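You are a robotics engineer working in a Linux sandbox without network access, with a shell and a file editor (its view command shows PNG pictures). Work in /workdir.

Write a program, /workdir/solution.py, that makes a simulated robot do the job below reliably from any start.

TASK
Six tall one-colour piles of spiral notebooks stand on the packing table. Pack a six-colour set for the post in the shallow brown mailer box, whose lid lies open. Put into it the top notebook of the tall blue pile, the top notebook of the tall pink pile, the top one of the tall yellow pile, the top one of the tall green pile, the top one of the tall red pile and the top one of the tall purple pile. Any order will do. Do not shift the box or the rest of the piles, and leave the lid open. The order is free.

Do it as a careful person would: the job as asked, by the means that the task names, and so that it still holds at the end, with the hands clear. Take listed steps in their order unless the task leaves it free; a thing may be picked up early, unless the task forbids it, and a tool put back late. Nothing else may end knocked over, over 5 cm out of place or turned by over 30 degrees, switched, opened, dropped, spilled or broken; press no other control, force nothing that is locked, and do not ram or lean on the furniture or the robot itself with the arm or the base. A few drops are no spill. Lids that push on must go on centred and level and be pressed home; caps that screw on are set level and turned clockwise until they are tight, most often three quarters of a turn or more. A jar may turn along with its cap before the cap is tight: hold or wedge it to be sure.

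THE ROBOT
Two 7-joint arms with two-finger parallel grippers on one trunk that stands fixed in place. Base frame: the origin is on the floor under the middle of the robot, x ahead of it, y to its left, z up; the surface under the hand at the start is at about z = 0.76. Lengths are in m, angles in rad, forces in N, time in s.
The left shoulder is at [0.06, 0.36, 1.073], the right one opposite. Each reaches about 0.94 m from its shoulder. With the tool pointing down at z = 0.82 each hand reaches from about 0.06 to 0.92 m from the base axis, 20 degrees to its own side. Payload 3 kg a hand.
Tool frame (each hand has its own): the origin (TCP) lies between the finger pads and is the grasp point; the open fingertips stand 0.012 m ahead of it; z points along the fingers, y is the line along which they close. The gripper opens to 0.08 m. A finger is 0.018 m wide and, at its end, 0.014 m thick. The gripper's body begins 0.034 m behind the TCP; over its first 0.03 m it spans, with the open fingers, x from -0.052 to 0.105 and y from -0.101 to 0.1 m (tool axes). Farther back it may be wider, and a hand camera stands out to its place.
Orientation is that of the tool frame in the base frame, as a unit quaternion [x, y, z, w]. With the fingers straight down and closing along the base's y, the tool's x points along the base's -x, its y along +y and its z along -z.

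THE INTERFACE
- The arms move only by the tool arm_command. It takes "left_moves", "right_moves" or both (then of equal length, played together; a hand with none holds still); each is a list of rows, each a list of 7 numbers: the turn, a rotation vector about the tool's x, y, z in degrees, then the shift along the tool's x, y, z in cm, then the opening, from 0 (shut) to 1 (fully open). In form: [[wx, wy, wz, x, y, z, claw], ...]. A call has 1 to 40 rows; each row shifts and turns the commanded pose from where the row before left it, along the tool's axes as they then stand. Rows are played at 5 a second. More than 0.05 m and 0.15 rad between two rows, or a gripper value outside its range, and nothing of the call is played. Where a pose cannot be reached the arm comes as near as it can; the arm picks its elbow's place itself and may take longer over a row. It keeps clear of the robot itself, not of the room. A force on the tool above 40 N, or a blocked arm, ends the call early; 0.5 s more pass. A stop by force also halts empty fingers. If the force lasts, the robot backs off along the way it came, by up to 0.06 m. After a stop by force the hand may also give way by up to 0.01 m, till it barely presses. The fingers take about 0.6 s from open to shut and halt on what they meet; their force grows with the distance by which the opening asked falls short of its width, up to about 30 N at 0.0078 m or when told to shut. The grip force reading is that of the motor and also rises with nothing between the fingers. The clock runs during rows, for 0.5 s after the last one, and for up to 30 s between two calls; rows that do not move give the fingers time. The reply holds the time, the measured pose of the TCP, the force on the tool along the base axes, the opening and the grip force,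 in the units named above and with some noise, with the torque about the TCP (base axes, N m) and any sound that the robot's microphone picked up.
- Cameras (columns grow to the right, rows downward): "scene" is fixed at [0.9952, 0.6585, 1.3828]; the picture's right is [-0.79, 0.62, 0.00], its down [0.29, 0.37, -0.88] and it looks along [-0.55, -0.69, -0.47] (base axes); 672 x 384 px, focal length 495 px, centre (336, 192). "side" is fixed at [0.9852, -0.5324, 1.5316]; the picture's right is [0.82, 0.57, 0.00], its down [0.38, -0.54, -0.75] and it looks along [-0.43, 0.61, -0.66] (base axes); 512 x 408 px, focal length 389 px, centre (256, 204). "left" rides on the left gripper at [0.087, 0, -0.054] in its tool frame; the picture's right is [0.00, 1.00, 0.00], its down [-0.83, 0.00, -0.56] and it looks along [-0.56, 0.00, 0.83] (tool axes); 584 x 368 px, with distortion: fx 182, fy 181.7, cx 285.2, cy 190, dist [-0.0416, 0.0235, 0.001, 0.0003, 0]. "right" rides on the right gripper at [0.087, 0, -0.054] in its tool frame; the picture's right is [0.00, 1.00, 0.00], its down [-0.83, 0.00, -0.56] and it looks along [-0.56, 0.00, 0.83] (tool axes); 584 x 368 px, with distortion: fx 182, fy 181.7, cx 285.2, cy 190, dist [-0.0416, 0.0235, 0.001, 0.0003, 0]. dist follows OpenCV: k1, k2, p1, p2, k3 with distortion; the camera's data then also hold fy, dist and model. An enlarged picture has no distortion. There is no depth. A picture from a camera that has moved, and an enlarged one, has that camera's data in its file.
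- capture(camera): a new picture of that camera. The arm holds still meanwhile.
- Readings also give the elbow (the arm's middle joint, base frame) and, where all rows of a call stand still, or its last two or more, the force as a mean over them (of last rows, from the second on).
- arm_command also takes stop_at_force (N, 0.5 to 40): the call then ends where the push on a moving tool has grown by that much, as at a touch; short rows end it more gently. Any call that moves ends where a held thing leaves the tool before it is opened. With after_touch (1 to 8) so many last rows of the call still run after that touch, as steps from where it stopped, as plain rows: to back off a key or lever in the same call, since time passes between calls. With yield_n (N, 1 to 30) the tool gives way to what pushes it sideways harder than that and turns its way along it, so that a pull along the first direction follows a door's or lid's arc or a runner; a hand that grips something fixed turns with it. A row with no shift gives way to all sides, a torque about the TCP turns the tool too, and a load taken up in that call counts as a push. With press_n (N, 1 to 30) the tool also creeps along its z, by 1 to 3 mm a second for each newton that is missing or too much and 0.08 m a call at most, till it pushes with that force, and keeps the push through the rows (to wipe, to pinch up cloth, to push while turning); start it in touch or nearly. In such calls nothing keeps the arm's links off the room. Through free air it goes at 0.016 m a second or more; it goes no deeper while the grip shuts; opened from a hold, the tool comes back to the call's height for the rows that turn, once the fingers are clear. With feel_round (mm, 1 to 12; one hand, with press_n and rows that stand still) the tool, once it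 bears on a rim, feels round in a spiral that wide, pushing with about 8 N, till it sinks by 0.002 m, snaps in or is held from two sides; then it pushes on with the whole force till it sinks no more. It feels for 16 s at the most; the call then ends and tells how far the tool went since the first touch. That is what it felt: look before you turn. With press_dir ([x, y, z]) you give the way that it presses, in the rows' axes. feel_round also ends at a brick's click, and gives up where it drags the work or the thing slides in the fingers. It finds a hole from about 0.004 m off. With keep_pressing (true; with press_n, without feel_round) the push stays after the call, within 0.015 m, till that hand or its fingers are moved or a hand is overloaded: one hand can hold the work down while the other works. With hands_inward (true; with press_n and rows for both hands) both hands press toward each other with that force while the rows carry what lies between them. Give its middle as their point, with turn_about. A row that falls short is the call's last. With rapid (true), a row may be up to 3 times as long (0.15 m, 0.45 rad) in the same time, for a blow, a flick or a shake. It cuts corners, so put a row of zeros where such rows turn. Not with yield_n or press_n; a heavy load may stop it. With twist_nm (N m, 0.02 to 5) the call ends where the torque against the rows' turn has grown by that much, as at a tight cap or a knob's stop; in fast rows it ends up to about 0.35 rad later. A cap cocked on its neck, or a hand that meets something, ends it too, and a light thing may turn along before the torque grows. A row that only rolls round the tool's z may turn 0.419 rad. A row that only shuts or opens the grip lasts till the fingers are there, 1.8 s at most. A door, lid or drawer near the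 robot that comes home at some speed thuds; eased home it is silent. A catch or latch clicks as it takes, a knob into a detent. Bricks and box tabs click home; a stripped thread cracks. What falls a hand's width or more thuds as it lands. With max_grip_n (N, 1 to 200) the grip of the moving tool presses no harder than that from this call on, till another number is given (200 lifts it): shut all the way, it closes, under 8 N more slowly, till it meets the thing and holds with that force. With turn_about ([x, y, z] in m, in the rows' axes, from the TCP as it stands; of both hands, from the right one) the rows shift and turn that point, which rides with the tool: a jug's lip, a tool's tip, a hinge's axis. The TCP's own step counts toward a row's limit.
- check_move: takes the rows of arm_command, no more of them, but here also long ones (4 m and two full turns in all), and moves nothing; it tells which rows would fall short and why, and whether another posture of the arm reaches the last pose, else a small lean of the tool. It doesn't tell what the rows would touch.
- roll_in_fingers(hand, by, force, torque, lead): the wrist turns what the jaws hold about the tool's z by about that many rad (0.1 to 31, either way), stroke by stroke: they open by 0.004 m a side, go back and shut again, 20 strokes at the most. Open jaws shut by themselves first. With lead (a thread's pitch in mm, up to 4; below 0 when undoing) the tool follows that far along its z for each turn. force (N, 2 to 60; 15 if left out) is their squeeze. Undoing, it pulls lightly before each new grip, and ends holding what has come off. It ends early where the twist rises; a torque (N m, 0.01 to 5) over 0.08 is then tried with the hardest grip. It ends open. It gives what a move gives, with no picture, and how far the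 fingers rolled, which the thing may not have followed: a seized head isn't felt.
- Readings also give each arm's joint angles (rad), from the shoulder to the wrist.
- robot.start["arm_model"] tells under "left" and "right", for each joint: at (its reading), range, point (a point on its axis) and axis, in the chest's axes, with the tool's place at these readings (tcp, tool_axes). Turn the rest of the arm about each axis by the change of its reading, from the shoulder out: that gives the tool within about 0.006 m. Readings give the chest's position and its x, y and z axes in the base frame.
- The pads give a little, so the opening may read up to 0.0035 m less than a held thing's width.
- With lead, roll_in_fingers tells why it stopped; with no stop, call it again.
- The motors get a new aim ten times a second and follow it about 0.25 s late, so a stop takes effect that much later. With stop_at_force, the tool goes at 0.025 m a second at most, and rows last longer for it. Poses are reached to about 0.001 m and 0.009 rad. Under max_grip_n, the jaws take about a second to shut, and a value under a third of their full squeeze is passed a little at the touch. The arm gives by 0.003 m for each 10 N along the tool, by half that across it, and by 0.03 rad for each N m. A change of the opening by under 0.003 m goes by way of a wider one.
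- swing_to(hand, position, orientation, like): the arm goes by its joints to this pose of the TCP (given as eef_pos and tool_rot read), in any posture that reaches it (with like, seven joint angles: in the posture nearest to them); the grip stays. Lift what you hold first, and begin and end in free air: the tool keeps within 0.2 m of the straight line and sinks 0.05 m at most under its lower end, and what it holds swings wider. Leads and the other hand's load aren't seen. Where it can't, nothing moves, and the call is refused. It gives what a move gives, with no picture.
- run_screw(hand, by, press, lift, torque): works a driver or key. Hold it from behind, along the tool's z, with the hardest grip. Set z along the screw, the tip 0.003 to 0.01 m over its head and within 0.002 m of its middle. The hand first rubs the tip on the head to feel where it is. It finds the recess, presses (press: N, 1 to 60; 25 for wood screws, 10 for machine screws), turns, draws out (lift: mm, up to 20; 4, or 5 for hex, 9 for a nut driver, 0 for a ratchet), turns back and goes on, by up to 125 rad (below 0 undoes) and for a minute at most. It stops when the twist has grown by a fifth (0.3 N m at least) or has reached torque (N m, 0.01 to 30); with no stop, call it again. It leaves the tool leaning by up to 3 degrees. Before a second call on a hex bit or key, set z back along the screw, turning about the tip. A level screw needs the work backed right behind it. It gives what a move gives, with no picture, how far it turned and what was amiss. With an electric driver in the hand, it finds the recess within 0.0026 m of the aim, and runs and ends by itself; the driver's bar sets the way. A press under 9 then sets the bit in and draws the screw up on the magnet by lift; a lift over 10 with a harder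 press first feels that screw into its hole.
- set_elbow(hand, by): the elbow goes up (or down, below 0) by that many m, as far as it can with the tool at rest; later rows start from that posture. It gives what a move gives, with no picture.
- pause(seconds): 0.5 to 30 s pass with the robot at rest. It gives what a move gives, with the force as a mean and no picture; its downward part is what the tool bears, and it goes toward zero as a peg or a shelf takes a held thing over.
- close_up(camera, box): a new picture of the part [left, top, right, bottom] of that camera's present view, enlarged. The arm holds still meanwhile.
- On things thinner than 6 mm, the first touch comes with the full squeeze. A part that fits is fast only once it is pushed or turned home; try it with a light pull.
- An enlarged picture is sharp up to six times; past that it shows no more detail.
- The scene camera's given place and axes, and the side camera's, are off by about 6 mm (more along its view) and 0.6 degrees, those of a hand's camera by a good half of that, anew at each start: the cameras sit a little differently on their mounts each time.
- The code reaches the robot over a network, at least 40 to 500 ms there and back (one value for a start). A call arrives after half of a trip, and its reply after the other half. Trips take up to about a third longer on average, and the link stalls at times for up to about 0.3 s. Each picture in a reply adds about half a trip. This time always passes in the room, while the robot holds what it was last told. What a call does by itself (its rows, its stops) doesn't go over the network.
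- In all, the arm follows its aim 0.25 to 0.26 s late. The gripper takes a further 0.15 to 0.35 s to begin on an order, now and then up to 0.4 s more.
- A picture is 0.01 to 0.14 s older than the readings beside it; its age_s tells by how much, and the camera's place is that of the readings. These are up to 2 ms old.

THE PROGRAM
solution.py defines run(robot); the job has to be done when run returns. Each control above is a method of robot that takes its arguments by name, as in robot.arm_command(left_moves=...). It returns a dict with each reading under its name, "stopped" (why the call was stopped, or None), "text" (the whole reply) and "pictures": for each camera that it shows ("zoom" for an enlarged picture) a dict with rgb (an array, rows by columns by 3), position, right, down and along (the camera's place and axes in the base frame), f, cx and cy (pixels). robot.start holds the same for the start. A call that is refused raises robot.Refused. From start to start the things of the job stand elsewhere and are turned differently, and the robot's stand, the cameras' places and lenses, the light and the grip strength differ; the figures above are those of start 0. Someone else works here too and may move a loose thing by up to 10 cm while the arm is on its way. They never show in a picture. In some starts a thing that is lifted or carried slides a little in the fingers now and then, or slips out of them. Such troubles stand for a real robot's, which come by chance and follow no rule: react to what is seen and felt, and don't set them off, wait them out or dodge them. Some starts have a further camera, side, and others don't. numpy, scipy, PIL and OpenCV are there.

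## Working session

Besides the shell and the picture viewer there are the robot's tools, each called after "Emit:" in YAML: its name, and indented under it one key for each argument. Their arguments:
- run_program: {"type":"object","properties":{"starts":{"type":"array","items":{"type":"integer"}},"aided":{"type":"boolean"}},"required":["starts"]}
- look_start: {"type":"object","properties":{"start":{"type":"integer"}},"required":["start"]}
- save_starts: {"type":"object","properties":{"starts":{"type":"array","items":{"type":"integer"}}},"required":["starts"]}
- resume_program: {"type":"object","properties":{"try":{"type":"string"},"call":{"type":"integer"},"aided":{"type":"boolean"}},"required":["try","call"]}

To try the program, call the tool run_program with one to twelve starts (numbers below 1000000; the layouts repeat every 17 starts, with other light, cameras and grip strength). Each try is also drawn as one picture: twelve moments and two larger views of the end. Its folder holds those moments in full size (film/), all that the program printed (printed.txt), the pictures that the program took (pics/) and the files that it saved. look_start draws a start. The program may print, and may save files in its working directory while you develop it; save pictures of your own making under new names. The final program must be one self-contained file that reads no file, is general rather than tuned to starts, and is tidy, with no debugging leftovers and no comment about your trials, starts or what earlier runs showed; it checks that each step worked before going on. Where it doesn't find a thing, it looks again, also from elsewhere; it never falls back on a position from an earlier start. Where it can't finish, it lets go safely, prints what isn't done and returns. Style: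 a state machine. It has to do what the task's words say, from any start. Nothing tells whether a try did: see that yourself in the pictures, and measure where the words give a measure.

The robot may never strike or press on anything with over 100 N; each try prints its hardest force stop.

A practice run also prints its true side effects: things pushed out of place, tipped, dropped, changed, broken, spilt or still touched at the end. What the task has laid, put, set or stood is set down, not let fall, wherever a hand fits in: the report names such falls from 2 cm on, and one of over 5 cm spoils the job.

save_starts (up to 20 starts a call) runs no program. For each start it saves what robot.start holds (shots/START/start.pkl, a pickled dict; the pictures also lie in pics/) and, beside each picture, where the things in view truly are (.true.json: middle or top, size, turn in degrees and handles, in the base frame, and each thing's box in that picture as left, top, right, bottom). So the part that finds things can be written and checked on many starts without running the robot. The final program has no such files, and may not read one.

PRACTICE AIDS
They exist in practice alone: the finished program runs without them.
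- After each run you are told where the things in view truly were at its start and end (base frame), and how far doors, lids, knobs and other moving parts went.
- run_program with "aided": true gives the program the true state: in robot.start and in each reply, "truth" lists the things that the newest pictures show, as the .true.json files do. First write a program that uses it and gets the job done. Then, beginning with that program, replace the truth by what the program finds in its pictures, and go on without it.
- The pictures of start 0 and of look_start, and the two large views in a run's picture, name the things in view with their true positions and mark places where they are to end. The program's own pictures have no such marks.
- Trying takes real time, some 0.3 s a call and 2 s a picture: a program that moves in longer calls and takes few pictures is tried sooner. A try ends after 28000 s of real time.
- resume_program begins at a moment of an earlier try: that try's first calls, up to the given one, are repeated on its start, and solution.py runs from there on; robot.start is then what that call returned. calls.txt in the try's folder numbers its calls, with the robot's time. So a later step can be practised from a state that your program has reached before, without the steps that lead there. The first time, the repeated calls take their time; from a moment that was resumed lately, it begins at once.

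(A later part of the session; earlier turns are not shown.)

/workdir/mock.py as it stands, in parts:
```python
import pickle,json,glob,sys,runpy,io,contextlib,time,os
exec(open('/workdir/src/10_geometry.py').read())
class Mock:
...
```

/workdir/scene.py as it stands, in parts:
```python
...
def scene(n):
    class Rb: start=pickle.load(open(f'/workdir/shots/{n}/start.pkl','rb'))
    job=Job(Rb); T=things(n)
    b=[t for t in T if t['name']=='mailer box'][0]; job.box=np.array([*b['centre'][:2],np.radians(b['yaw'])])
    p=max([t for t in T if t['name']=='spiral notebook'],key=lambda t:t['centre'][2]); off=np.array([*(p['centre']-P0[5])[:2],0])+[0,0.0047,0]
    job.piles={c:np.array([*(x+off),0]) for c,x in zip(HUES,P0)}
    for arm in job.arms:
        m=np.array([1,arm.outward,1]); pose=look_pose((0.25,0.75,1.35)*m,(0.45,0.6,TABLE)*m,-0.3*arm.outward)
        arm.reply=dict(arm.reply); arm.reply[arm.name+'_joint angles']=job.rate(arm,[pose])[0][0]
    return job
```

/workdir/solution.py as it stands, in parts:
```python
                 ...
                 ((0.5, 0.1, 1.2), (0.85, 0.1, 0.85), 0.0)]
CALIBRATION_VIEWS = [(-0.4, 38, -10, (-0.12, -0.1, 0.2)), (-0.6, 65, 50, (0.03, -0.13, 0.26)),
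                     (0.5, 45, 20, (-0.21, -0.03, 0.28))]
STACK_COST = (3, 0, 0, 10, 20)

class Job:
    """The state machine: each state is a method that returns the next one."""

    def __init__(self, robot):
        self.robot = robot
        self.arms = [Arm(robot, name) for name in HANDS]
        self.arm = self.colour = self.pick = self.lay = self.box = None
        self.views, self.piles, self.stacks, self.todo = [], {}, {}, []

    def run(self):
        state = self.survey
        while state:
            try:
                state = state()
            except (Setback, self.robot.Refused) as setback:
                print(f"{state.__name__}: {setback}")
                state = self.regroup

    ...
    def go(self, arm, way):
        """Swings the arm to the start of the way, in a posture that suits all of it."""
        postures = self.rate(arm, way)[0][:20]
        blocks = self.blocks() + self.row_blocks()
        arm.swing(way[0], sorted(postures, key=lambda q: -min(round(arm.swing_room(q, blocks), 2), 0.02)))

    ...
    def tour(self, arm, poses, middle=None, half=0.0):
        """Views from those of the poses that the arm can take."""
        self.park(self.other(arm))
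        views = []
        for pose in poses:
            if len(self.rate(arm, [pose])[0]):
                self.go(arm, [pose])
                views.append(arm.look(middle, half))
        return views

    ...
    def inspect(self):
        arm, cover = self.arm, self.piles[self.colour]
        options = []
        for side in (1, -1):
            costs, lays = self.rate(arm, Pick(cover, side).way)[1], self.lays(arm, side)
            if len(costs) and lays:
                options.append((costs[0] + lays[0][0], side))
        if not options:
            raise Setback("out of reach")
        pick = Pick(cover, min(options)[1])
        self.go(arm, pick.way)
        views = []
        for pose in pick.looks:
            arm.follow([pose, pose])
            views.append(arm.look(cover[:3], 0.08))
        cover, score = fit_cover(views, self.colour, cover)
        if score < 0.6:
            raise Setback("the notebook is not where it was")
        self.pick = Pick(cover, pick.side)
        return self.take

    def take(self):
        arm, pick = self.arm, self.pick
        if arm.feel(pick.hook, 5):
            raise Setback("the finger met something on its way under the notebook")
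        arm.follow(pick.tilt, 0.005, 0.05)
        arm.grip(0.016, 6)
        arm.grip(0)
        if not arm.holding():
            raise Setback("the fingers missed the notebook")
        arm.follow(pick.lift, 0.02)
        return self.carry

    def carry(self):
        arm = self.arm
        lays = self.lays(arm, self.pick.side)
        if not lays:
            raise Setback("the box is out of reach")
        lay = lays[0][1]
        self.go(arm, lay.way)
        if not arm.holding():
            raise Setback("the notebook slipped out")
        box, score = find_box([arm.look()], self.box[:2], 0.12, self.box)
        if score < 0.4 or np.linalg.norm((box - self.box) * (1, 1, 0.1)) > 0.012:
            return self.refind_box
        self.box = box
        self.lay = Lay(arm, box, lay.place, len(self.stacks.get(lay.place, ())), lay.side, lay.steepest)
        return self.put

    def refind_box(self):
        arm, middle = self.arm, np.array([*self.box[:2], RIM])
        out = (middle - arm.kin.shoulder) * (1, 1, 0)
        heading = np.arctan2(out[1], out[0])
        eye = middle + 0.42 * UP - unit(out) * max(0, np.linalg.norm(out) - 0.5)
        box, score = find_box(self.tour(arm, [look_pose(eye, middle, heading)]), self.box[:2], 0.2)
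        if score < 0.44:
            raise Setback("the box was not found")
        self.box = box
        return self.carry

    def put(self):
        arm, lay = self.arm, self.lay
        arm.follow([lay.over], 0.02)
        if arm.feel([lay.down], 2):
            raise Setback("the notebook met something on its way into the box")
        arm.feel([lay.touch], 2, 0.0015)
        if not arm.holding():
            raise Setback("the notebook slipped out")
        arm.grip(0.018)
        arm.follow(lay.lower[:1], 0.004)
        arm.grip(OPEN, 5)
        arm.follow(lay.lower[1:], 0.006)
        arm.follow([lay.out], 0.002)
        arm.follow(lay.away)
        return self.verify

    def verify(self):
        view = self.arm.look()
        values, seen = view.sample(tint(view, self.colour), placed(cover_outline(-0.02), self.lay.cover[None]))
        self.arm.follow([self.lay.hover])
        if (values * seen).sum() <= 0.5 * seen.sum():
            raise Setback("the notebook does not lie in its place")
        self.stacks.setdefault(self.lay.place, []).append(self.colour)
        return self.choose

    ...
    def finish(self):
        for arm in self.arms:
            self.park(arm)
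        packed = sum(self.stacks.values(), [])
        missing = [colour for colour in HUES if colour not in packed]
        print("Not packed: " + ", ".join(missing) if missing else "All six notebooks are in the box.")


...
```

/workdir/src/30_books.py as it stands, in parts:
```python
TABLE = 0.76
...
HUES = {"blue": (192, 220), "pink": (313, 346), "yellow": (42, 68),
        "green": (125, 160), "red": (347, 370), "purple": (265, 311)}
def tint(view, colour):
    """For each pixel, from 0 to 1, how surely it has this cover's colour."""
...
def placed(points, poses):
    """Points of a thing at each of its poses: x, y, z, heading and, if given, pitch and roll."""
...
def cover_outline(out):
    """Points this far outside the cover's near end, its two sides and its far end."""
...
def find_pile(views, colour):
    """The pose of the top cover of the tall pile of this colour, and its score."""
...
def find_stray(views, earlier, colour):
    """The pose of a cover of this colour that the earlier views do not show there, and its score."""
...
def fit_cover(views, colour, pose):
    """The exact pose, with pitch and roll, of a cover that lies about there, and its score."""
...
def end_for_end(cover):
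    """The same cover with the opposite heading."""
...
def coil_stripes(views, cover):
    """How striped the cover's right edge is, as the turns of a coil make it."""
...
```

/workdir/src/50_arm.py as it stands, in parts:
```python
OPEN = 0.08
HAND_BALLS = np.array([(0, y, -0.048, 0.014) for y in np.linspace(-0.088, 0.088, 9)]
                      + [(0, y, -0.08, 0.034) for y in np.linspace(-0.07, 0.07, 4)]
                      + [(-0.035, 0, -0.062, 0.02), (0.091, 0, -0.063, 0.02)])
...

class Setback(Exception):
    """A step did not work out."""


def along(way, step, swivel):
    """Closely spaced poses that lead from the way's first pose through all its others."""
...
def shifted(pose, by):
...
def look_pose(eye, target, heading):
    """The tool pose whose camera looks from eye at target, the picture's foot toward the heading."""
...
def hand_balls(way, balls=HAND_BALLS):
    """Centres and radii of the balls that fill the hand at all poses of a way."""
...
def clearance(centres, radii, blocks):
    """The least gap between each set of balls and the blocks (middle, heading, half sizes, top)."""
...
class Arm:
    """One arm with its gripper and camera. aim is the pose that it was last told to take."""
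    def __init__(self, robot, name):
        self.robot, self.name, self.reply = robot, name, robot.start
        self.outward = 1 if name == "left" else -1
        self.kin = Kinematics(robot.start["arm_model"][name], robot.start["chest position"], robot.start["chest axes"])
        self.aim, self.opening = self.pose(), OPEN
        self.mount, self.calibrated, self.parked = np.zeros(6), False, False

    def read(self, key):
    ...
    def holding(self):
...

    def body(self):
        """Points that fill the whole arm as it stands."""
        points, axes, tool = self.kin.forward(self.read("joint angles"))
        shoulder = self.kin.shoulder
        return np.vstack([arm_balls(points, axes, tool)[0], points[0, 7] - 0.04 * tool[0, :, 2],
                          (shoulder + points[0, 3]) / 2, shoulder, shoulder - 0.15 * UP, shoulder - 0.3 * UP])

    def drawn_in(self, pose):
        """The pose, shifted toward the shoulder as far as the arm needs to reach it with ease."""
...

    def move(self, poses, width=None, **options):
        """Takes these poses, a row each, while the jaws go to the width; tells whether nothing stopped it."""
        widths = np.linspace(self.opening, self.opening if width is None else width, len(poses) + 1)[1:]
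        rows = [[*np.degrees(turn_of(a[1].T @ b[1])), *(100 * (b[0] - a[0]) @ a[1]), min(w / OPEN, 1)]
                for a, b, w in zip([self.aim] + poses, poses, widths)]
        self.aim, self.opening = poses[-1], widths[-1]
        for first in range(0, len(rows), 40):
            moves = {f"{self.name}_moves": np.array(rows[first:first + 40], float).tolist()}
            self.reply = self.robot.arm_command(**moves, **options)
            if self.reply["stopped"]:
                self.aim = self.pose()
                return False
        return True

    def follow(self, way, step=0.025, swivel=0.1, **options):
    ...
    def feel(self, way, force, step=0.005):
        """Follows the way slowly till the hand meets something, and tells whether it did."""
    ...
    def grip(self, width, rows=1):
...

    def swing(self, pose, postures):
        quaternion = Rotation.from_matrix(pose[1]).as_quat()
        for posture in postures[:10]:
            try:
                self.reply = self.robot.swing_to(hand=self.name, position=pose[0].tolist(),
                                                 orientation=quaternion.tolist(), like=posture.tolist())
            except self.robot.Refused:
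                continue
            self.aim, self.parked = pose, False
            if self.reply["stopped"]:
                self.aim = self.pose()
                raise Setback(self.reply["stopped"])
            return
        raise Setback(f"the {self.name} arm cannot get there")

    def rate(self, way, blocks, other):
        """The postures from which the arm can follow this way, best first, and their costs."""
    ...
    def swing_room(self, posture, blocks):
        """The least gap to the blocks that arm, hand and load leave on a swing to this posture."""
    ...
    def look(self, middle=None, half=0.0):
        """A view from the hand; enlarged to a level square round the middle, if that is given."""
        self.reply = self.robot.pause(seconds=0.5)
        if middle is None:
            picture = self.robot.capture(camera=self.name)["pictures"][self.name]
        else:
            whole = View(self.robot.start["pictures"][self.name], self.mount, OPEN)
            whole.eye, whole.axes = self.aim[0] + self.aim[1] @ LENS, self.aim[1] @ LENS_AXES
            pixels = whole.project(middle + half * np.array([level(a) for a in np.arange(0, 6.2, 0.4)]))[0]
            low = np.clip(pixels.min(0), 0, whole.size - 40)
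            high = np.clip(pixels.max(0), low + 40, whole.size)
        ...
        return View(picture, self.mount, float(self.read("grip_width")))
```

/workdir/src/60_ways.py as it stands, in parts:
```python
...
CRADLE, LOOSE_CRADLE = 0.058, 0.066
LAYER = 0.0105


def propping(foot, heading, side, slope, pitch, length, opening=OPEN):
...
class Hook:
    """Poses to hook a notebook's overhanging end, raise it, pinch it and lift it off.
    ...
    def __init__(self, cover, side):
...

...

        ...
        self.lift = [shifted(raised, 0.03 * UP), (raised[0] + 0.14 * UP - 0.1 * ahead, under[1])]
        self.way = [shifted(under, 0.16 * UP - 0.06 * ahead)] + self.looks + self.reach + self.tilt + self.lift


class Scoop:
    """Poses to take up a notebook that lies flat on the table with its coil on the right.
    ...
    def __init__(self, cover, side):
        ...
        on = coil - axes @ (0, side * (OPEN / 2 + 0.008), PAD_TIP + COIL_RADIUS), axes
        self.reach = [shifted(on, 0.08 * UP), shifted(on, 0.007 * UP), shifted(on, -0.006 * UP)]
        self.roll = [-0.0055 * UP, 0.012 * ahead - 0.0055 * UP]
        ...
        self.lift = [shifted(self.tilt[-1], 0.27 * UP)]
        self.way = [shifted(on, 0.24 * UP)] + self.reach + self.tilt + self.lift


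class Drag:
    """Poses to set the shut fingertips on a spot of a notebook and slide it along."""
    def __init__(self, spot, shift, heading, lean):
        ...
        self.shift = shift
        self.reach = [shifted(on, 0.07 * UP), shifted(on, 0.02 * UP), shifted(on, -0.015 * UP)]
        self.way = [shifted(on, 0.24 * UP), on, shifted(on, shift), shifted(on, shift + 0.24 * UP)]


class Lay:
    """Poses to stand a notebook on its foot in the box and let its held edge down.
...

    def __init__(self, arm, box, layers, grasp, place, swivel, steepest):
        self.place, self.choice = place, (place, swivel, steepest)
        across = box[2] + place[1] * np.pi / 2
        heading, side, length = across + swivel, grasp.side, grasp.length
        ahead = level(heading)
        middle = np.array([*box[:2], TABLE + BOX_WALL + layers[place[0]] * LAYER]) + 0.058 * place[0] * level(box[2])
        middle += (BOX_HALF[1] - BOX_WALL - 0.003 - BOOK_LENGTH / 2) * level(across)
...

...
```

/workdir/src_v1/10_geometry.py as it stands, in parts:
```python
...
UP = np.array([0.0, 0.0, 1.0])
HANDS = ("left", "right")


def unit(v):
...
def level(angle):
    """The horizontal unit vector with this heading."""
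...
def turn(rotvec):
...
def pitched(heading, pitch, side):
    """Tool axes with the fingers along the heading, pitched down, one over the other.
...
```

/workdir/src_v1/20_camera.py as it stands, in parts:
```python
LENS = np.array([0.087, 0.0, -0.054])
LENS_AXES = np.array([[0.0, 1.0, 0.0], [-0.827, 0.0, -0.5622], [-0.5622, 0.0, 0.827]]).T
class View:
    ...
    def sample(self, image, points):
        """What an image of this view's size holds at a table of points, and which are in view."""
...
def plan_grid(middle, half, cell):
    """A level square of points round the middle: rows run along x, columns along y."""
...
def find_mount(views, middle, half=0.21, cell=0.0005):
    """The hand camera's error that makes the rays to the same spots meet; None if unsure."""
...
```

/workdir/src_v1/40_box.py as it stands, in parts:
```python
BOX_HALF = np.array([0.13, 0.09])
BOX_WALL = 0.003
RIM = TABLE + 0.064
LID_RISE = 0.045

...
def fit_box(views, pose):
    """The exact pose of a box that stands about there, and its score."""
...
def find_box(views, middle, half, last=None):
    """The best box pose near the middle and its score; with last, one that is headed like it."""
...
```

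View /workdir/runs/023_start23/film.png

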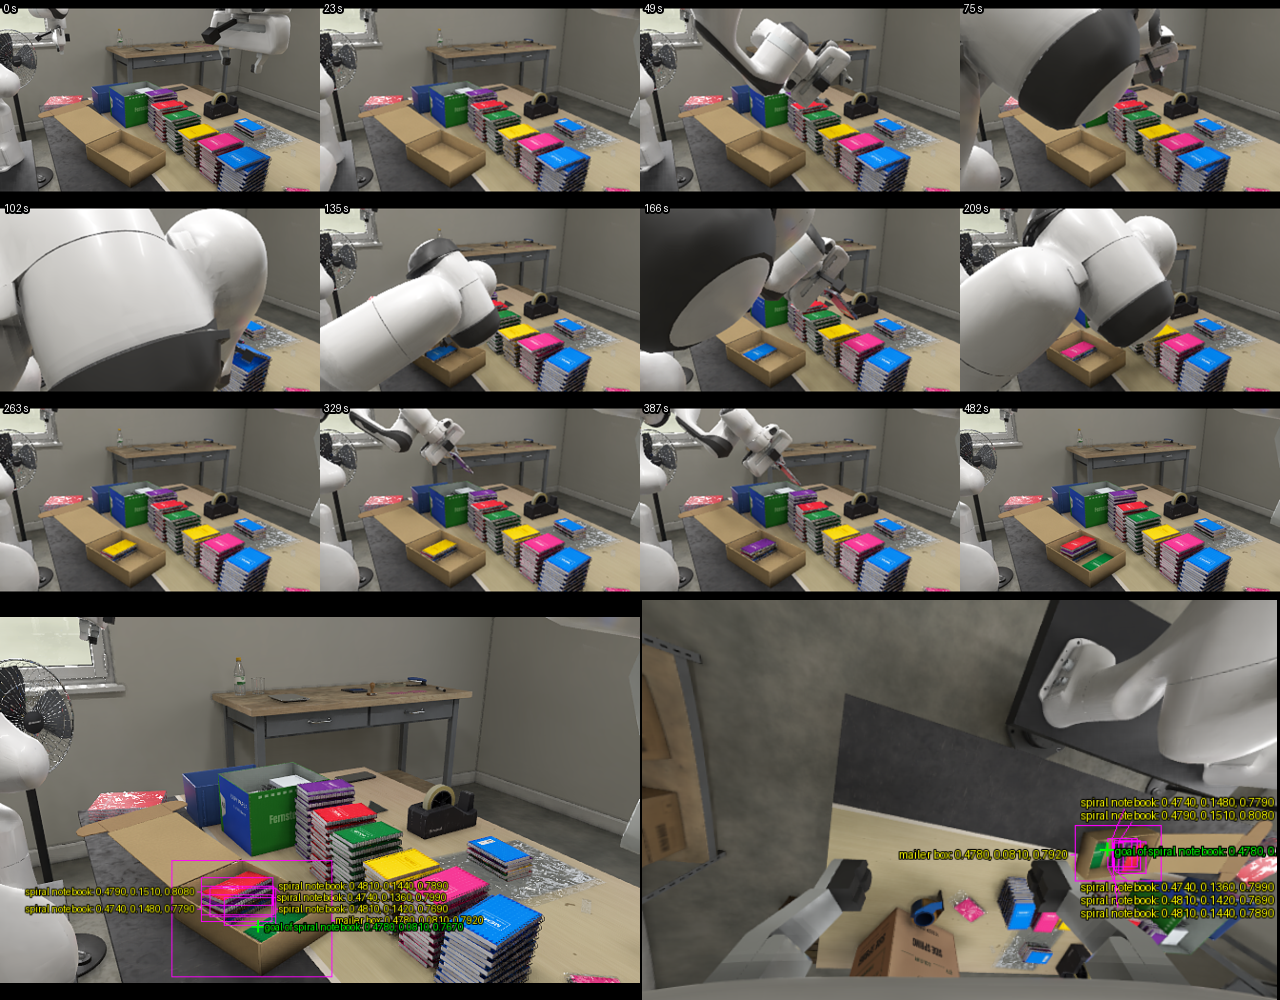

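```bash
cd /workdir && cat > src/70_job.py <<'EOF'


SURVEY_VIEWS = [((0.36, 0.2, 1.33), (0.52, 0.14, 0.76), 0.0), ((0.55, 0.3, 1.26), (0.68, 0.05, 0.8), -1.2),
                ((0.62, -0.02, 1.24), (0.72, 0.15, 0.8), 1.0)]
FURTHER_VIEWS = [((0.6, 0.3, 1.25), (0.75, 0.3, 0.8), 0.0), ((0.45, 0.0, 1.3), (0.4, 0.1, 0.8), 1.5),
                 ((0.5, 0.1, 1.2), (0.85, 0.1, 0.85), 0.0)]
REST_VIEW = ((0.25, 0.75, 1.35), (0.45, 0.6, 0.76), -0.3)
CALIBRATION_VIEWS = [(-0.4, 38, -10, (-0.12, -0.1, 0.2)), (-0.6, 65, 50, (0.03, -0.13, 0.26)),
                     (0.5, 45, 20, (-0.21, -0.03, 0.28))]
PATIENCE = 9


class Job:
    """The state machine: each state is a method that returns the next one."""

    def __init__(self, robot):
        self.robot, self.scene = robot, Scene()
        self.arms = [Arm(robot, name) for name in HANDS]
        self.arm = self.arms[0]
        self.colour = self.grasp = self.lay = self.drag = self.stray = None
        self.views, self.todo, self.packed, self.places = [], [], [], {}
        self.setbacks = 0

    def run(self):
        state = self.survey
        while state and self.setbacks < PATIENCE + 6:
            try:
                state = state()
            except (Setback, self.robot.Refused) as setback:
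                print(f"{state.__name__}: {setback}")
                self.setbacks += 1
                state = self.regroup
        missing = [colour for colour in HUES if colour not in self.packed]
        print("Not in the box: " + ", ".join(missing) if missing else "All six notebooks are in the box.")

    # Getting about

    def other(self, arm):
        return self.arms[arm is self.arms[0]]

    def cost(self, arm, way):
        return min(arm.rate(way, self.scene.blocks(), self.other(arm).body())[1], default=np.inf)

    def go(self, arm, way):
        """Swings the arm to the start of the way, in a posture that suits all of it."""
        blocks = self.scene.blocks()
        postures = arm.rate(way, blocks, self.other(arm).body())[0][:20]
        blocks.append(self.scene.row())
        arm.swing(way[0], sorted(postures, key=lambda q: -min(round(arm.swing_room(q, blocks), 2), 0.02)))

    def park(self, arm):
        if not arm.parked:
            self.go(arm, [arm.mirrored(*REST_VIEW)])
            arm.parked = True

    def use(self, arm):
        self.park(self.other(arm))
        self.arm = arm

    def tour(self, poses, middle=None, half=0.0):
        """Views from those of the poses that the arm can take."""
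        views = []
        for pose in poses:
            if self.cost(self.arm, [pose]) < np.inf:
                self.go(self.arm, [pose])
                views.append(self.arm.look(middle, half))
        if len(views) < 2:
            raise Setback("the camera cannot be brought there")
        return views

    def circle(self, middle, radius, half=0.0):
        """Views of a spot from three sides, other ones after each setback."""
        top = np.array([*middle[:2], self.scene.row()[3] + 0.1 + radius])
        choices = [[self.arm.drawn_in(look_pose(top + radius * level(angle), middle, heading)) for heading in QUARTERS]
                   for angle in self.setbacks + np.radians([0, 120, 240])]
        return self.tour([min(poses, key=lambda pose: self.cost(self.arm, [pose])) for poses in choices], middle, half)

    # Choosing a way

    def lay_at(self, arm, grasp, place):
        """The easiest way for this arm to lay a notebook at this place in the box, with its cost."""
        found = []
        for swivel in grasp.turns:
            for steepest in np.radians([90, 80, 70, 60]):
                lay = Lay(arm, self.scene, grasp, place, swivel, steepest)
                cost = self.cost(arm, lay.way) + self.scene.tightness(lay.way)
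                found.append((cost + 12 * (np.pi / 2 - steepest), lay))
                if cost < 5:
                    break
        return min(found, key=lambda f: f[0])

    def best_lay(self, arm, grasp):
        """The same for the best place; each arm prefers its own."""
        found = []
        for place in self.scene.free_places():
            cost, lay = self.lay_at(arm, grasp, place)
            foreign = 0 if place == self.places[arm] else 6 if place in self.places.values() else 12
            found.append((cost + foreign + self.scene.fullness(place), lay))
        return min(found, key=lambda f: f[0])

    def adopt(self, grasps):
        """Settles on the grasp that gets the notebook into the box best, if need be with the other arm."""
        for arm in (self.arm, self.other(self.arm)):
            self.use(arm)
            costs = [self.cost(arm, grasp.way) for grasp in grasps]
            costs = [cost + self.best_lay(arm, grasp)[0] if cost < np.inf else cost for cost, grasp in zip(costs, grasps)]
            NOTE('adopt', arm.name, costs)
            if min(costs) < np.inf:
                return grasps[np.argmin(costs)]
        raise Setback("neither arm can bring the notebook to the box")

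    # States that prepare the job

    def survey(self):
        scene = self.scene
        for spots in (SURVEY_VIEWS, FURTHER_VIEWS):
            for arm in self.arms:
                self.use(arm)
                self.views += self.tour([arm.mirrored(*spot) for spot in spots])
            for colour in HUES:
                scene.note_pile(self.views, colour)
            if scene.note_box(self.views, (0.5, 0), 0.5) and len(scene.piles) == len(HUES):
                break
        return self.calibrate if scene.piles and scene.box is not None else self.finish

    def calibrate(self):
        for arm in self.arms[::-1]:
            self.use(arm)
            row = sorted(self.scene.piles.values(), key=lambda cover: -arm.outward * cover[1])
            for piles in (row[:4], row[:2], row):
                middle = np.mean(piles, 0)[:3]
                mount = find_mount(self.tour(arm.calibration_poses(middle), middle, 0.15), middle)
                NOTE('mount', arm.name, mount, middle)
                if mount is not None:
                    arm.mount = mount
                    break
        return self.allot

    def allot(self):
        """Gives each arm the piles on its side and an end of the box."""
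        self.park(self.arm)
        piles = self.scene.piles
        row = sorted(piles, key=lambda colour: -piles[colour][1])
        hooks = [Hook(piles[row[0]], side) for side in (1, -1)]
        left, right = ({place: min([99] + [self.lay_at(arm, hook, place)[0] for hook in hooks])
                        for place in self.scene.free_places()} for arm in self.arms)
        pairs = [(a, b) for a in left for b in right if a[0] != b[0]]
        self.places = dict(zip(self.arms, min(pairs, key=lambda pair: np.hypot(left[pair[0]], right[pair[1]]))))
        NOTE('allot', '', list(left.values()), list(right.values()), list(self.places.values()))
        half = len(row) // 2
        shares = [[(arm, colour) for colour in share] for arm, share in zip(self.arms, (row[:half], row[half:][::-1]))]
        self.todo = sum(shares[::1 if self.scene.box[1] < 0 else -1], [])
        return self.choose

    # States that pack one notebook

    def choose(self):
        if not self.todo:
            return self.finish
        self.use(self.todo[0][0])
        self.colour, self.grasp, self.stray, self.setbacks = self.todo.pop(0)[1], None, None, 0
        self.scene.begun.add(self.colour)
        return self.inspect

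    def inspect(self):
        known = self.scene.piles[self.colour]
        hook = self.adopt([Hook(known, side) for side in (1, -1)])
        self.go(self.arm, hook.way)
        views = []
        for pose in hook.looks:
            self.arm.follow([pose, pose])
            views.append(self.arm.look(known[:3], 0.08))
        cover, score = fit_cover(views, self.colour, known)
        NOTE('cover', self.colour, cover, score)
        if score < 0.6:
            raise Setback("the notebook is not where it was")
        self.scene.piles[self.colour], self.grasp = cover[:4], Hook(cover, hook.side)
        return self.hook

    def hook(self):
        if self.arm.feel(self.grasp.reach, 5):
            raise Setback("the finger met something on its way under the notebook")
        return self.pinch

    def pinch(self):
        arm, self.stray = self.arm, None
        arm.follow(self.grasp.tilt, 0.004, 0.04)
        arm.grip(0.016, 6)
        arm.grip(0)
        NOTE('hand', 'shut', arm)
        if not arm.holding():
            raise Setback("the fingers missed the notebook")
        arm.follow(self.grasp.lift, 0.02)
        return self.carry

    def carry(self):
        arm, scene = self.arm, self.scene
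        arm.check_hold()
        cost, lay = self.best_lay(arm, self.grasp)
        NOTE('lay', arm.name, cost, lay.place, np.degrees(lay.choice[1:]), self.grasp.side)
        if cost == np.inf:
            raise Setback("the box is out of reach")
        self.go(arm, lay.way)
        arm.check_hold()
        box, score = find_box([arm.look()], scene.box[:2], 0.12, scene.box)
        NOTE('box', 'hover', box, score)
        if score < 0.4 or np.linalg.norm((box - scene.box) * (1, 1, 0.1)) > 0.012:
            raise Setback("the box is not where it was")
        scene.box = box
        self.lay = Lay(arm, scene, self.grasp, *lay.choice)
        return self.stand

    def stand(self):
        arm, lay = self.arm, self.lay
        arm.follow([lay.over], 0.015)
        NOTE('box', 'over', *fit_box([arm.look()], self.scene.box))
        if arm.feel([lay.down], 2):
            if arm.aim[0][2] < lay.over[0][2] - 0.045:
                self.scene.layers[lay.place[0]] += 1
            raise Setback("the notebook met something on its way into the box")
        if self.grasp.dangle:
            arm.feel([lay.brush], 1.5, 0.0015)
            arm.feel([shifted(arm.aim, by) for by in lay.fold], 4)
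        arm.feel([lay.touch], 2, 0.0015)
        NOTE('hand', 'touch', arm, lay)
        NOTE('box', 'touch', *fit_box([arm.look()], self.scene.box))
        arm.check_hold()
        return self.let_down

    def let_down(self):
        arm, lay = self.arm, self.lay
        arm.grip(0.018)
        arm.feel(lay.lower[:1], 10, 0.004)
        arm.grip(OPEN, 5)
        arm.feel(lay.lower[1:], 6)
        NOTE('hand', 'low', arm, lay)
        arm.feel([shifted(arm.aim, lay.out[0] - lay.lower[-1][0])], 6, 0.002)
        if arm.feel(lay.away[:1], 10):
            raise Setback("the hand met something on its way out of the box")
        arm.follow(lay.away[1:], 0.015, 0.06)
        return self.verify

    def verify(self):
        view = self.arm.look()
        values, seen = view.sample(tint(view, self.colour), placed(cover_outline(-0.02), self.lay.cover[None]))
        NOTE('verify', self.colour, seen.mean(), values[seen].mean())
        self.arm.follow([self.lay.hover], 0.02)
        if (values * seen).sum() <= 0.5 * seen.sum():
            raise Setback("the notebook does not lie in its place")
        self.scene.note_laid(self.lay.place)
        self.packed.append(self.colour)
        return self.choose

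    # States that deal with setbacks

    def regroup(self):
        """Gets the hand clear and decides how to go on."""
        arm = self.arm
        arm.withdraw(self.scene.row()[3] + (0.17 if arm.holding() else 0.08))
        if self.setbacks > PATIENCE:
            return self.put_back if arm.holding() else self.choose
        if self.colour is None:
            return self.survey
        if self.colour in self.packed:
            return self.choose
        if arm.holding():
            return self.refind_box
        return self.refind_pile if self.grasp is None else self.seek

    def refind_box(self):
        middle = self.scene.box[:2]
        if not self.scene.note_box(self.circle(np.array([*middle, RIM]), 0.16), middle, 0.25):
            raise Setback("the box was not found")
        return self.carry

    def refind_pile(self):
        if not self.scene.note_pile(self.circle(self.scene.piles[self.colour][:3], 0.16), self.colour):
            raise Setback("the pile was not found")
        return self.inspect

    def seek(self):
        """Looks round for a notebook that got away."""
        if self.stray is None:
            self.stray = np.array([*self.arm.lost_at[:2], TABLE])
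        views = []
        for radius in (0.14, 0.22):
            views += self.circle(self.stray[:3], radius)
            cover, score = find_stray(views, self.views, self.colour)
            NOTE('stray', self.colour, cover, score)
            if score > 0.4:
                self.scene.note_box(views, self.scene.box[:2], 0.15)
                self.stray = cover
                return self.examine
        self.stray = self.scene.piles[self.colour]
        return self.examine

    def examine(self):
        self.use(self.arms[int(self.stray[1] < -0.08 * self.arm.outward)])
        views = self.circle(self.stray[:3], 0.09, 0.1)
        cover, score = fit_cover(views, self.colour, self.stray)
        NOTE('stray', 'close', cover, score)
        if score < 0.5 or self.scene.is_pile(cover, self.colour):
            raise Setback("the notebook was not found")
        self.stray = max(cover, end_for_end(cover), key=lambda c: coil_stripes(views, c))
        NOTE('stripes', '', coil_stripes(views, cover), coil_stripes(views, end_for_end(cover)))
        if not self.scene.note_fallen_in(cover):
            return self.rescue
        self.packed.append(self.colour)
        return self.choose

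    def rescue(self):
        """Takes the stray notebook where it lies, or first slides it to where a hand fits."""
        shift, grasps = self.scene.room_for(self.stray)
        NOTE('rescue', '', shift, len(grasps))
        if shift.any():
            drags = [Drag(self.stray[:3], shift, heading, lean) for heading in EIGHTHS for lean in (0, 0.35)]
            costs = [self.cost(self.arm, drag.way) - 200 * min(room, 0.03) if room > 0.003 else np.inf
                     for drag in drags for room in [self.scene.hand_room(drag.way[1:3], 0)]]
            if min(costs) == np.inf:
                raise Setback("no hand fits in where the notebook lies")
            self.drag = drags[np.argmin(costs)]
            return self.slide
        self.grasp = self.adopt(grasps)
        self.go(self.arm, self.grasp.way)
        return self.scoop if isinstance(self.grasp, Scoop) else self.hook

    def slide(self):
        arm, drag = self.arm, self.drag
        self.go(arm, drag.way)
        arm.grip(0)
        if arm.feel(drag.reach[:1], 3) or not arm.feel(drag.reach[1:], 1.5, 0.0015):
            raise Setback("the fingertips did not land on the notebook")
        arm.follow([shifted(arm.aim, drag.shift)], 0.005, press_n=4)
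        arm.follow(drag.way[-1:])
        arm.grip(OPEN)
        self.stray = self.stray[:3] + drag.shift
        self.setbacks += 1
        return self.regroup

    def scoop(self):
        arm, scoop = self.arm, self.grasp
        if arm.feel(scoop.reach[:1], 3) or not arm.feel(scoop.reach[1:], 3, 0.001):
            raise Setback("the fingertip did not land on the coil")
        arm.follow([shifted(arm.aim, by) for by in scoop.roll], 0.0015)
        arm.move([shifted(arm.aim, scoop.narrow * k / 6) for k in range(1, 7)], CRADLE)
        arm.grip(LOOSE_CRADLE)
        return self.pinch

    def put_back(self):
        """Sets the notebook down where it was taken from."""
        arm, grasp = self.arm, self.grasp
        way = (grasp.tilt[-1:] + grasp.lift)[::-1]
        self.go(arm, way + grasp.back)
        arm.feel(way, 3)
        arm.grip(OPEN, 8)
        arm.feel(grasp.back, 5)
        return self.regroup

    def finish(self):
        for arm in (self.arm, self.other(self.arm)):
            self.park(arm)


def run(robot):
    Job(robot).run()
EOF
cat > src/65_scene.py <<'EOF'


class Scene:
    """What is known of the table: the piles' top covers, the box and the stacks in its two ends."""

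    def __init__(self):
        self.piles, self.begun, self.box = {}, set(), None
        self.layers, self.walls = {1: 0, -1: 0}, {}

    def note_pile(self, views, colour):
        cover, score = find_pile(views, colour)
        NOTE('pile', colour, cover, score)
        if score > 0.5:
            self.piles[colour] = np.array([*cover[:3], (cover[3] + np.pi / 2) % np.pi - np.pi / 2])
        return score > 0.5

    def note_box(self, views, middle, half):
        box, score = find_box(views, middle, half)
        NOTE('box', 'survey', box, score)
        if score > 0.44:
            self.box = box
        return score > 0.44

    def note_laid(self, place):
        self.layers[place[0]] += 1
        self.walls[place[0]] = place[1]

    def note_fallen_in(self, cover):
        """Tells whether this notebook lies wholly in the box, and if so counts it to the stacks."""
        points = (placed(cover_outline(0), cover[None])[0] - (*self.box[:2], FLOOR)) @ turn(self.box[2] * UP)
        inside = (abs(points) < (*BOX_HALF + 0.003, RIM - FLOOR + 0.003)).all()
        for end in self.layers if inside else ():
            self.layers[end] = max([self.layers[end], *points[points[:, 0] * end > 0.025, 2] / LAYER])
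        return inside

    def free_places(self):
        return [(end, wall) for end in (1, -1) for wall in (1, -1) if self.walls.get(end, wall) == wall]

    def fullness(self, place):
        """The cost of laying one more notebook at this place."""
        return np.interp(self.layers[place[0]], (2, 3, 4, 5, 7), (0, 5, 10, 40, 200))

    def is_pile(self, cover, colour):
        """Whether this cover belongs to the rest of the pile."""
        offset = cover[:3] - self.piles[colour][:3]
        return np.linalg.norm(offset) < 0.06 and offset[2] < -0.004 and np.linalg.norm(cover[4:]) < TILTED

    def row(self):
        """The row of piles and whatever stands beside them, as one generous block."""
        if not self.piles:
            return np.array([1.0, 0.0]), 0, (0.6, 1), TABLE + 0.22
        covers = np.array(list(self.piles.values()))
        return np.array([covers[:, 0].min() + 0.38, 0]), 0, (0.5, 1), covers[:, 2].max()

    def things(self):
        """Blocks for the piles, what may stand beyond the row's ends, and the box with its lid."""
        blocks = []
        for colour, cover in self.piles.items():
            blocks.append((cover[:3] + 0.024 * level(cover[3]), cover[3], (0.063, 0.055), cover[2] - LAYER))
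            if colour not in self.begun:
                blocks.append((cover[:3], cover[3], (0.063, 0.045), cover[2]))
        if self.piles:
            middle, _, half, top = self.row()
            sides = [cover[1] for cover in self.piles.values()]
            blocks += [(middle + (0, y), 0, half, top - LAYER) for y in (min(sides) - 1.06, max(sides) + 1.045)]
        if self.box is not None:
            middle, heading = self.box[:2], self.box[2]
            blocks += [(middle - back * level(heading)[:2], heading, half, RIM + rise)
                       for back, half, rise in ((0, BOX_HALF, 0), (0.2, (0.07, 0.09), 0.026), (0.36, (0.1, 0.14), 0.06))]
        return blocks

    def blocks(self):
        """The same with the table and the robot's trunk."""
        return self.things() + [(np.zeros(2), 0, (9, 9), TABLE), (np.zeros(2), 0, (0.03, 0.03), 2)]

    def hand_room(self, way, opening):
        """The least gap between the things and the hand with its fingers on this way."""
        fingers = [(0, s * (opening / 2 + 0.008), z, 0.009) for s in (1, -1) for z in (0.003, -0.012, -0.027)]
        return clearance(*hand_balls(way[:1] + along(way, 0.02, 0.2), np.vstack([HAND_BALLS, fingers])), self.things())

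    def tightness(self, way):
        """The cost of bringing the hand this near to the row on a way into the box."""
        balls = hand_balls(way)
        return 600 * max(0, 0.02 - clearance(*balls, self.things()[:-3])) + 60 * max(0, 0.05 - clearance(*balls, [self.row()]))

    def room_for(self, cover):
        """The least shift after which a stray notebook can be taken up, and the grasps that then fit."""
        normal = placed(UP[None], cover[None])[0, 0] - cover[:3]
        if np.linalg.norm(cover[4:]) > TILTED:
            return 0.06 * unit(normal * (1, 1, 0)), []
        things = self.things()
        outline = placed(cover_outline(0.003), cover[None])[0]
        least = min(clearance(outline, 0, things), 0.008) - 0.003
        shifts = plan_grid(np.zeros(3), 0.24, 0.015).reshape(-1, 3).round(4)
        for shift in shifts[np.argsort(np.linalg.norm(shifts, axis=1))]:
            there = cover + np.pad(shift, (0, 3))
            path = outline + np.linspace(0, shift, 12)[:, None]
            if clearance(path, 0, things).min() < least or there[0] < min(cover[0], self.box[0] - 0.03):
                continue
            if cover[2] < TABLE + 0.025:
                grasps, margin = [Scoop(there, side) for side in (1, -1)], 0.02 if shift.any() else 0.006
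            elif shift.any() and clearance(there[None, :3] - 0.04 * UP, 0, things) > -0.02:
                continue
            else:
                grasps, margin = [Hook(end, side) for end in (there, end_for_end(there)) for side in (1, -1)], 0.002
            grasps = [grasp for grasp in grasps if self.hand_room(grasp.reach + grasp.tilt, OPEN) > margin]
            if grasps:
                return shift, grasps
        raise Setback("there is no room to take the notebook up")
EOF
python3 - <<'EOF'
import re
def sub(f,a,b,n=1):
    s=open(f).read(); assert s.count(a)>=1,(f,a); open(f,'w').write(s.replace(a,b))
w='/workdir/src/60_ways.py'
sub(w,"def __init__(self, arm, box, layers, grasp, place, swivel, steepest):\n        self.place, self.choice = place, (place, swivel, steepest)\n","def __init__(self, arm, scene, grasp, place, swivel, steepest):\n        self.place, self.choice, box = place, (place, swivel, steepest), scene.box\n")
sub(w,"TABLE + BOX_WALL + layers[place[0]] * LAYER","FLOOR + scene.layers[place[0]] * LAYER")
sub(w,"LAYER = 0.0105\n","LAYER = 0.0105\nTILTED = np.radians(17)\n")
sub(w,"        self.way = [shifted(under, 0.16","        self.back = (self.reach + self.tilt)[::-1]\n        self.way = [shifted(under, 0.16")
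sub(w,"self.reach = [shifted(on, 0.08 * UP), shifted(on, 0.007 * UP)","self.reach = [shifted(on, 0.007 * UP)")
sub(w,"        self.way = [shifted(on, 0.24 * UP)] + self.reach","        self.back = self.tilt[::-1] + [shifted(self.tilt[0], -out * ahead - 0.012 * UP) for out in (0.025, 0.04)]\n        self.way = [shifted(on, 0.24 * UP)] + self.reach")
sub(w,"self.reach = [shifted(on, 0.07 * UP), shifted(on, 0.02 * UP)","self.reach = [shifted(on, 0.02 * UP)")
sub('/workdir/src/40_box.py',"RIM = TABLE + 0.064\n","FLOOR, RIM = TABLE + BOX_WALL, TABLE + 0.064\n")
sub('/workdir/src/10_geometry.py','HANDS = ("left", "right")\n','HANDS = ("left", "right")\nQUARTERS, EIGHTHS = np.radians(np.arange(0, 360, 90)), np.radians(np.arange(0, 360, 45))\n')
a='/workdir/src/50_arm.py'
sub(a,"        self.mount, self.calibrated, self.parked = np.zeros(6), False, False\n","        self.mount, self.parked, self.lost_at = np.zeros(6), False, None\n")
sub(a,"    def body(self):",'''    def check_hold(self):
        if not self.holding():
            raise Setback("the notebook slipped out")

    def body(self):''')
sub(a,"    def move(self, poses",'''    def mirrored(self, eye, target, heading):
        """This arm's pose for a view that is given for the left one."""
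        mirror = np.array([1, self.outward, 1])
        return look_pose(eye * mirror, target * mirror, heading * self.outward)

    def calibration_poses(self, middle):
        """Poses that show the middle from many sides and in many parts of the picture."""
        poses = []
        for side in (1, -1):
            for heading, pitch, roll, spot in CALIBRATION_VIEWS[::side]:
                axes = pitched(side * heading, np.radians(pitch), side) @ turn(-side * np.radians(roll) * UP)
                offset = axes @ (LENS + LENS_AXES @ np.multiply(spot, (side, 1, 1)))
                poses.append(self.drawn_in((middle - offset, axes)))
        return poses

    def move(self, poses''')
sub(a,"    def swing(self, pose",'''    def withdraw(self, height):
        """Backs the fingers out from under whatever lies on them and rises to this height."""
        position, axes = self.aim
        self.lost_at = position + 0.06 * axes[:, 2]
        if position[2] < height - 0.01:
            if self.opening and not self.feel([shifted(self.aim, axes[:, 2] * (-0.035, -0.035, 0))], 3):
                pass
            self.feel([self.drawn_in(shifted(self.aim, (height - position[2]) * UP))], 15)
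        if not self.holding():
            self.grip(OPEN)

    def swing(self, pose''')
sub(a,"        if middle is None:\n","        if not half:\n")
j='/workdir/src/70_job.py'
cal='''CALIBRATION_VIEWS = [(-0.4, 38, -10, (-0.12, -0.1, 0.2)), (-0.6, 65, 50, (0.03, -0.13, 0.26)),
                     (0.5, 45, 20, (-0.21, -0.03, 0.28))]
'''
sub(j,cal,'')
sub(a,"\n\nclass Setback",cal+"\n\nclass Setback")
s='/workdir/scene.py'
sub(s,"job.box=","job.scene.box="); sub(s,"job.piles=","job.scene.piles=")
sub(s,"job.rate(arm,[pose])[0][0]","arm.rate([pose],job.scene.blocks(),job.other(arm).body())[0][0]; arm.parked=True")
EOF
cat > t10.py <<'EOF'
exec(open('scene.py').read())
def NOTE(k,t,*a):
    if k=='allot': print(' L',np.round(a[0],1),'R',np.round(a[1],1),a[2],end=' ')
for n in map(int,sys.argv[1:]):
    t=time.time(); job=scene(n); print(n,job.scene.box*[1,1,57.3],job.scene.piles['green'][:2],end=''); job.allot(); print('%.0fs'%(time.time()-t))
    s=''
    for arm,c in job.todo:
        job.arm=arm; job.scene.begun.add(c)
        g=job.adopt([Hook(job.scene.piles[c],sd) for sd in (1,-1)]); cost,lay=job.best_lay(job.arm,g); job.scene.note_laid(lay.place)
        s+=' |%s%+d %.0f %+d%+d %d %.0f'%(job.arm.name[0],g.side,job.cost(job.arm,g.way),*lay.place,np.degrees(lay.choice[2])+.5,job.cost(job.arm,lay.way))
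    print('   ',s,'%.0fs'%(time.time()-t),flush=True)
EOF
export OMP_NUM_THREADS=1 OPENBLAS_NUM_THREADS=1
(python3 t10.py 0 1 2 3 4 5 6 7 8 > /tmp/a.txt 2>&1 &  python3 t10.py 9 10 11 12 13 14 15 16 > /tmp/b.txt 2>&1; wait); cat /tmp/a.txt /tmp/b.txt
```

```text
0 [  0.33   0.14 122.01] [0.71 0.07] L [ 6.9 13.1  3.3  3.4] R [2.8 3.2 2.8 3.2] [(-1, 1), (1, 1)] 3s
     |r-1 3 +1+1 90 8 |r-1 3 +1+1 90 8 |r+1 3 +1+1 90 3 |l+1 3 -1+1 90 4 |l+1 3 -1+1 90 4 |l+1 3 -1+1 90 3 12s
1 [ 0.54  0.19 57.  ] [0.86 0.02] L [2.6 3.1 2.7 3.1] R [99.   4.5  2.8  2.9] [(1, 1), (-1, 1)] 2s
     |r-1 3 -1+1 90 3 |r-1 3 -1+1 90 3 |r-1 3 -1+1 90 3 |l+1 3 +1+1 90 3 |l+1 3 +1+1 90 3 |l+1 3 +1+1 90 3 10s
2 [  0.47  -0.2  -67.  ] [0.71 0.07] L [6.6 8.1 3.3 4.5] R [6.2 7.8 3.5 4.6] [(-1, 1), (1, 1)] 4s
     |l+1 3 -1+1 90 3 |l+1 3 -1+1 90 3 |l+1 3 -1+1 90 3 |r-1 3 +1+1 90 3 |r-1 3 +1+1 90 3 |r-1 3 +1+1 90 3 19s
3 [ 0.51 -0.04 40.  ] [0.81 0.17] L [3.4 3.2 2.6 3.1] R [2.9 2.7 2.9 2.9] [(-1, 1), (1, -1)] 2s
     |l-1 3 -1+1 90 3 |l-1 3 -1+1 90 3 |l+1 3 -1+1 90 3 |r-1 3 +1-1 90 3 |r-1 3 +1-1 90 3 |r-1 3 +1-1 90 3 9s
4 [  0.5    0.08 -75.01] [0.76 0.12] L [4.7 5.8 3.3 4.4] R [4.8 5.9 3.  4.2] [(1, 1), (-1, 1)] 4s
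     |r-1 3 -1+1 90 3 |r-1 3 -1+1 90 3 |r-1 3 -1+1 90 3 |l+1 3 +1+1 90 3 |l+1 3 +1+1 90 3 |l+1 3 +1+1 90 3 16s
5 [  0.54  -0.01 -46.  ] [0.76 0.07] L [7.2 9.5 2.8 3.2] R [7.4 9.6 3.1 3.1] [(1, 1), (-1, 1)] 4s
     |l+1 3 +1+1 90 3 |l+1 3 +1+1 90 3 |l+1 3 +1+1 90 3 |r-1 3 -1+1 90 3 |r-1 3 -1+1 90 3 |r-1 3 -1+1 90 3 16s
6 [  0.48   0.08 -71.01] [0.71 0.07] L [6.4 7.5 4.5 5.6] R [6.6 7.4 4.1 5.3] [(1, 1), (-1, 1)] 5s
     |r-1 3 -1+1 90 3 |r-1 3 -1+1 90 3 |r-1 3 -1+1 90 3 |l+1 3 +1+1 90 3 |l+1 3 +1+1 90 3 |l+1 3 +1+1 90 3 21s
7 [ 0.47 -0.32 35.  ] [0.76 0.02] L [99.   5.3 99.   5.9] R [3.9 3.3 3.2 4. ] [(1, -1), (-1, 1)] 3s
     |l-1 4 +1-1 90 5 |l+1 3 +1-1 90 4 |l-1 3 +1-1 90 4 |r+1 4 -1+1 90 3 |r-1 3 -1+1 90 4 |r-1 3 -1+1 90 3 12s
8 [ 0.5   0.09 45.  ] [0.71 0.07] L [15.4  8.2  3.8  3.2] R [15.6  7.8  3.7  2.9] [(-1, -1), (1, -1)] 4s
     |r-1 3 +1-1 90 3 |r-1 3 +1-1 90 3 |r-1 3 +1-1 90 3 |l+1 3 -1-1 90 3 |l+1 3 -1-1 90 3 |l+1 3 -1-1 90 3 17s
9 [  0.42   0.21 -60.  ] [0.71 0.07] L [ 3.5  4.6 11.3  3.5] R [ 3.1  4.3  3.1 99. ] [(-1, -1), (1, 1)] 3s
     |r-1 3 +1+1 90 3 |r-1 3 +1+1 90 3 |r-1 3 +1+1 90 3 |l+1 3 -1-1 90 4 |l+1 3 -1-1 90 3 |l+1 3 -1-1 90 3 13s
10 [  0.33  -0.06 -91.01] [0.71 0.12] L [3.1 2.8 3.3 3.1] R [8.1 3.3 3.3 3.1] [(1, -1), (-1, -1)] 2s
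     |l-1 3 +1-1 90 3 |l+1 3 +1-1 90 3 |l+1 3 +1-1 90 3 |r-1 3 -1-1 90 3 |r-1 3 -1-1 90 3 |r-1 3 -1-1 90 3 9s
11 [  0.38  -0.1  110.01] [0.71 0.07] L [2.9 3.  2.7 2.9] R [3.  3.4 3.1 7. ] [(-1, 1), (1, 1)] 2s
     |l+1 3 -1+1 90 3 |l+1 3 -1+1 90 3 |l-1 3 -1+1 90 2 |r-1 3 +1+1 90 4 |r-1 3 +1+1 90 4 |r+1 3 +1+1 90 3 9s
12 [  0.49  -0.02 -33.  ] [0.81 0.17] L [2.8 2.6 2.9 2.9] R [3.2 3.  3.2 2.7] [(1, -1), (-1, -1)] 2s
     |l-1 3 +1-1 90 3 |l-1 3 +1-1 90 3 |l+1 3 +1-1 90 3 |r-1 3 -1-1 90 3 |r-1 3 -1-1 90 3 |r-1 3 -1-1 90 3 9s
13 [ 0.52  0.04 31.  ] [0.86 0.02] L [2.6 3.2 2.7 3.2] R [2.7 2.9 2.8 2.8] [(1, 1), (-1, 1)] 2s
     |r-1 3 -1+1 90 3 |r-1 3 -1+1 90 3 |r-1 3 -1+1 90 3 |l+1 3 +1+1 90 3 |l+1 3 +1+1 90 3 |l+1 3 +1+1 90 3 9s
14 [  0.33  -0.31 -91.01] [0.71 0.02] L [99.  99.   6.5  3.1] R [99.   7.4 99.   6.4] [(-1, -1), (1, -1)] 4s
     |l+1 3 -1-1 90 4 |l+1 3 -1-1 90 3 |l-1 3 -1-1 90 3 |r+1 6 +1-1 70 3 |r-1 3 +1-1 60 3 |r+1 4 +1-1 70 3 18s
15 [ 0.4  -0.32 55.  ] [0.76 0.07] L [99.   3.3 99.   4.9] R [ 3.3  3.3  4.6 99. ] [(1, -1), (-1, 1)] 3s
     |l+1 3 +1-1 90 3 |l+1 3 +1-1 90 3 |l+1 3 +1-1 90 3 |r-1 3 -1+1 90 5 |r-1 3 -1+1 90 4 |r-1 3 -1+1 90 4 16s
16 [ 0.58 -0.21 11.  ] [0.91 0.07] L [99.   6.3 99.   3.3] R [2.5 2.7 3.  2.8] [(-1, -1), (1, 1)] 3s
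     |l+1 3 -1-1 90 3 |l+1 3 -1-1 90 3 |l+1 3 -1-1 90 3 |r+1 4 +1+1 90 3 |r+1 4 +1+1 90 2 |r+1 4 +1+1 90 2 12s
```

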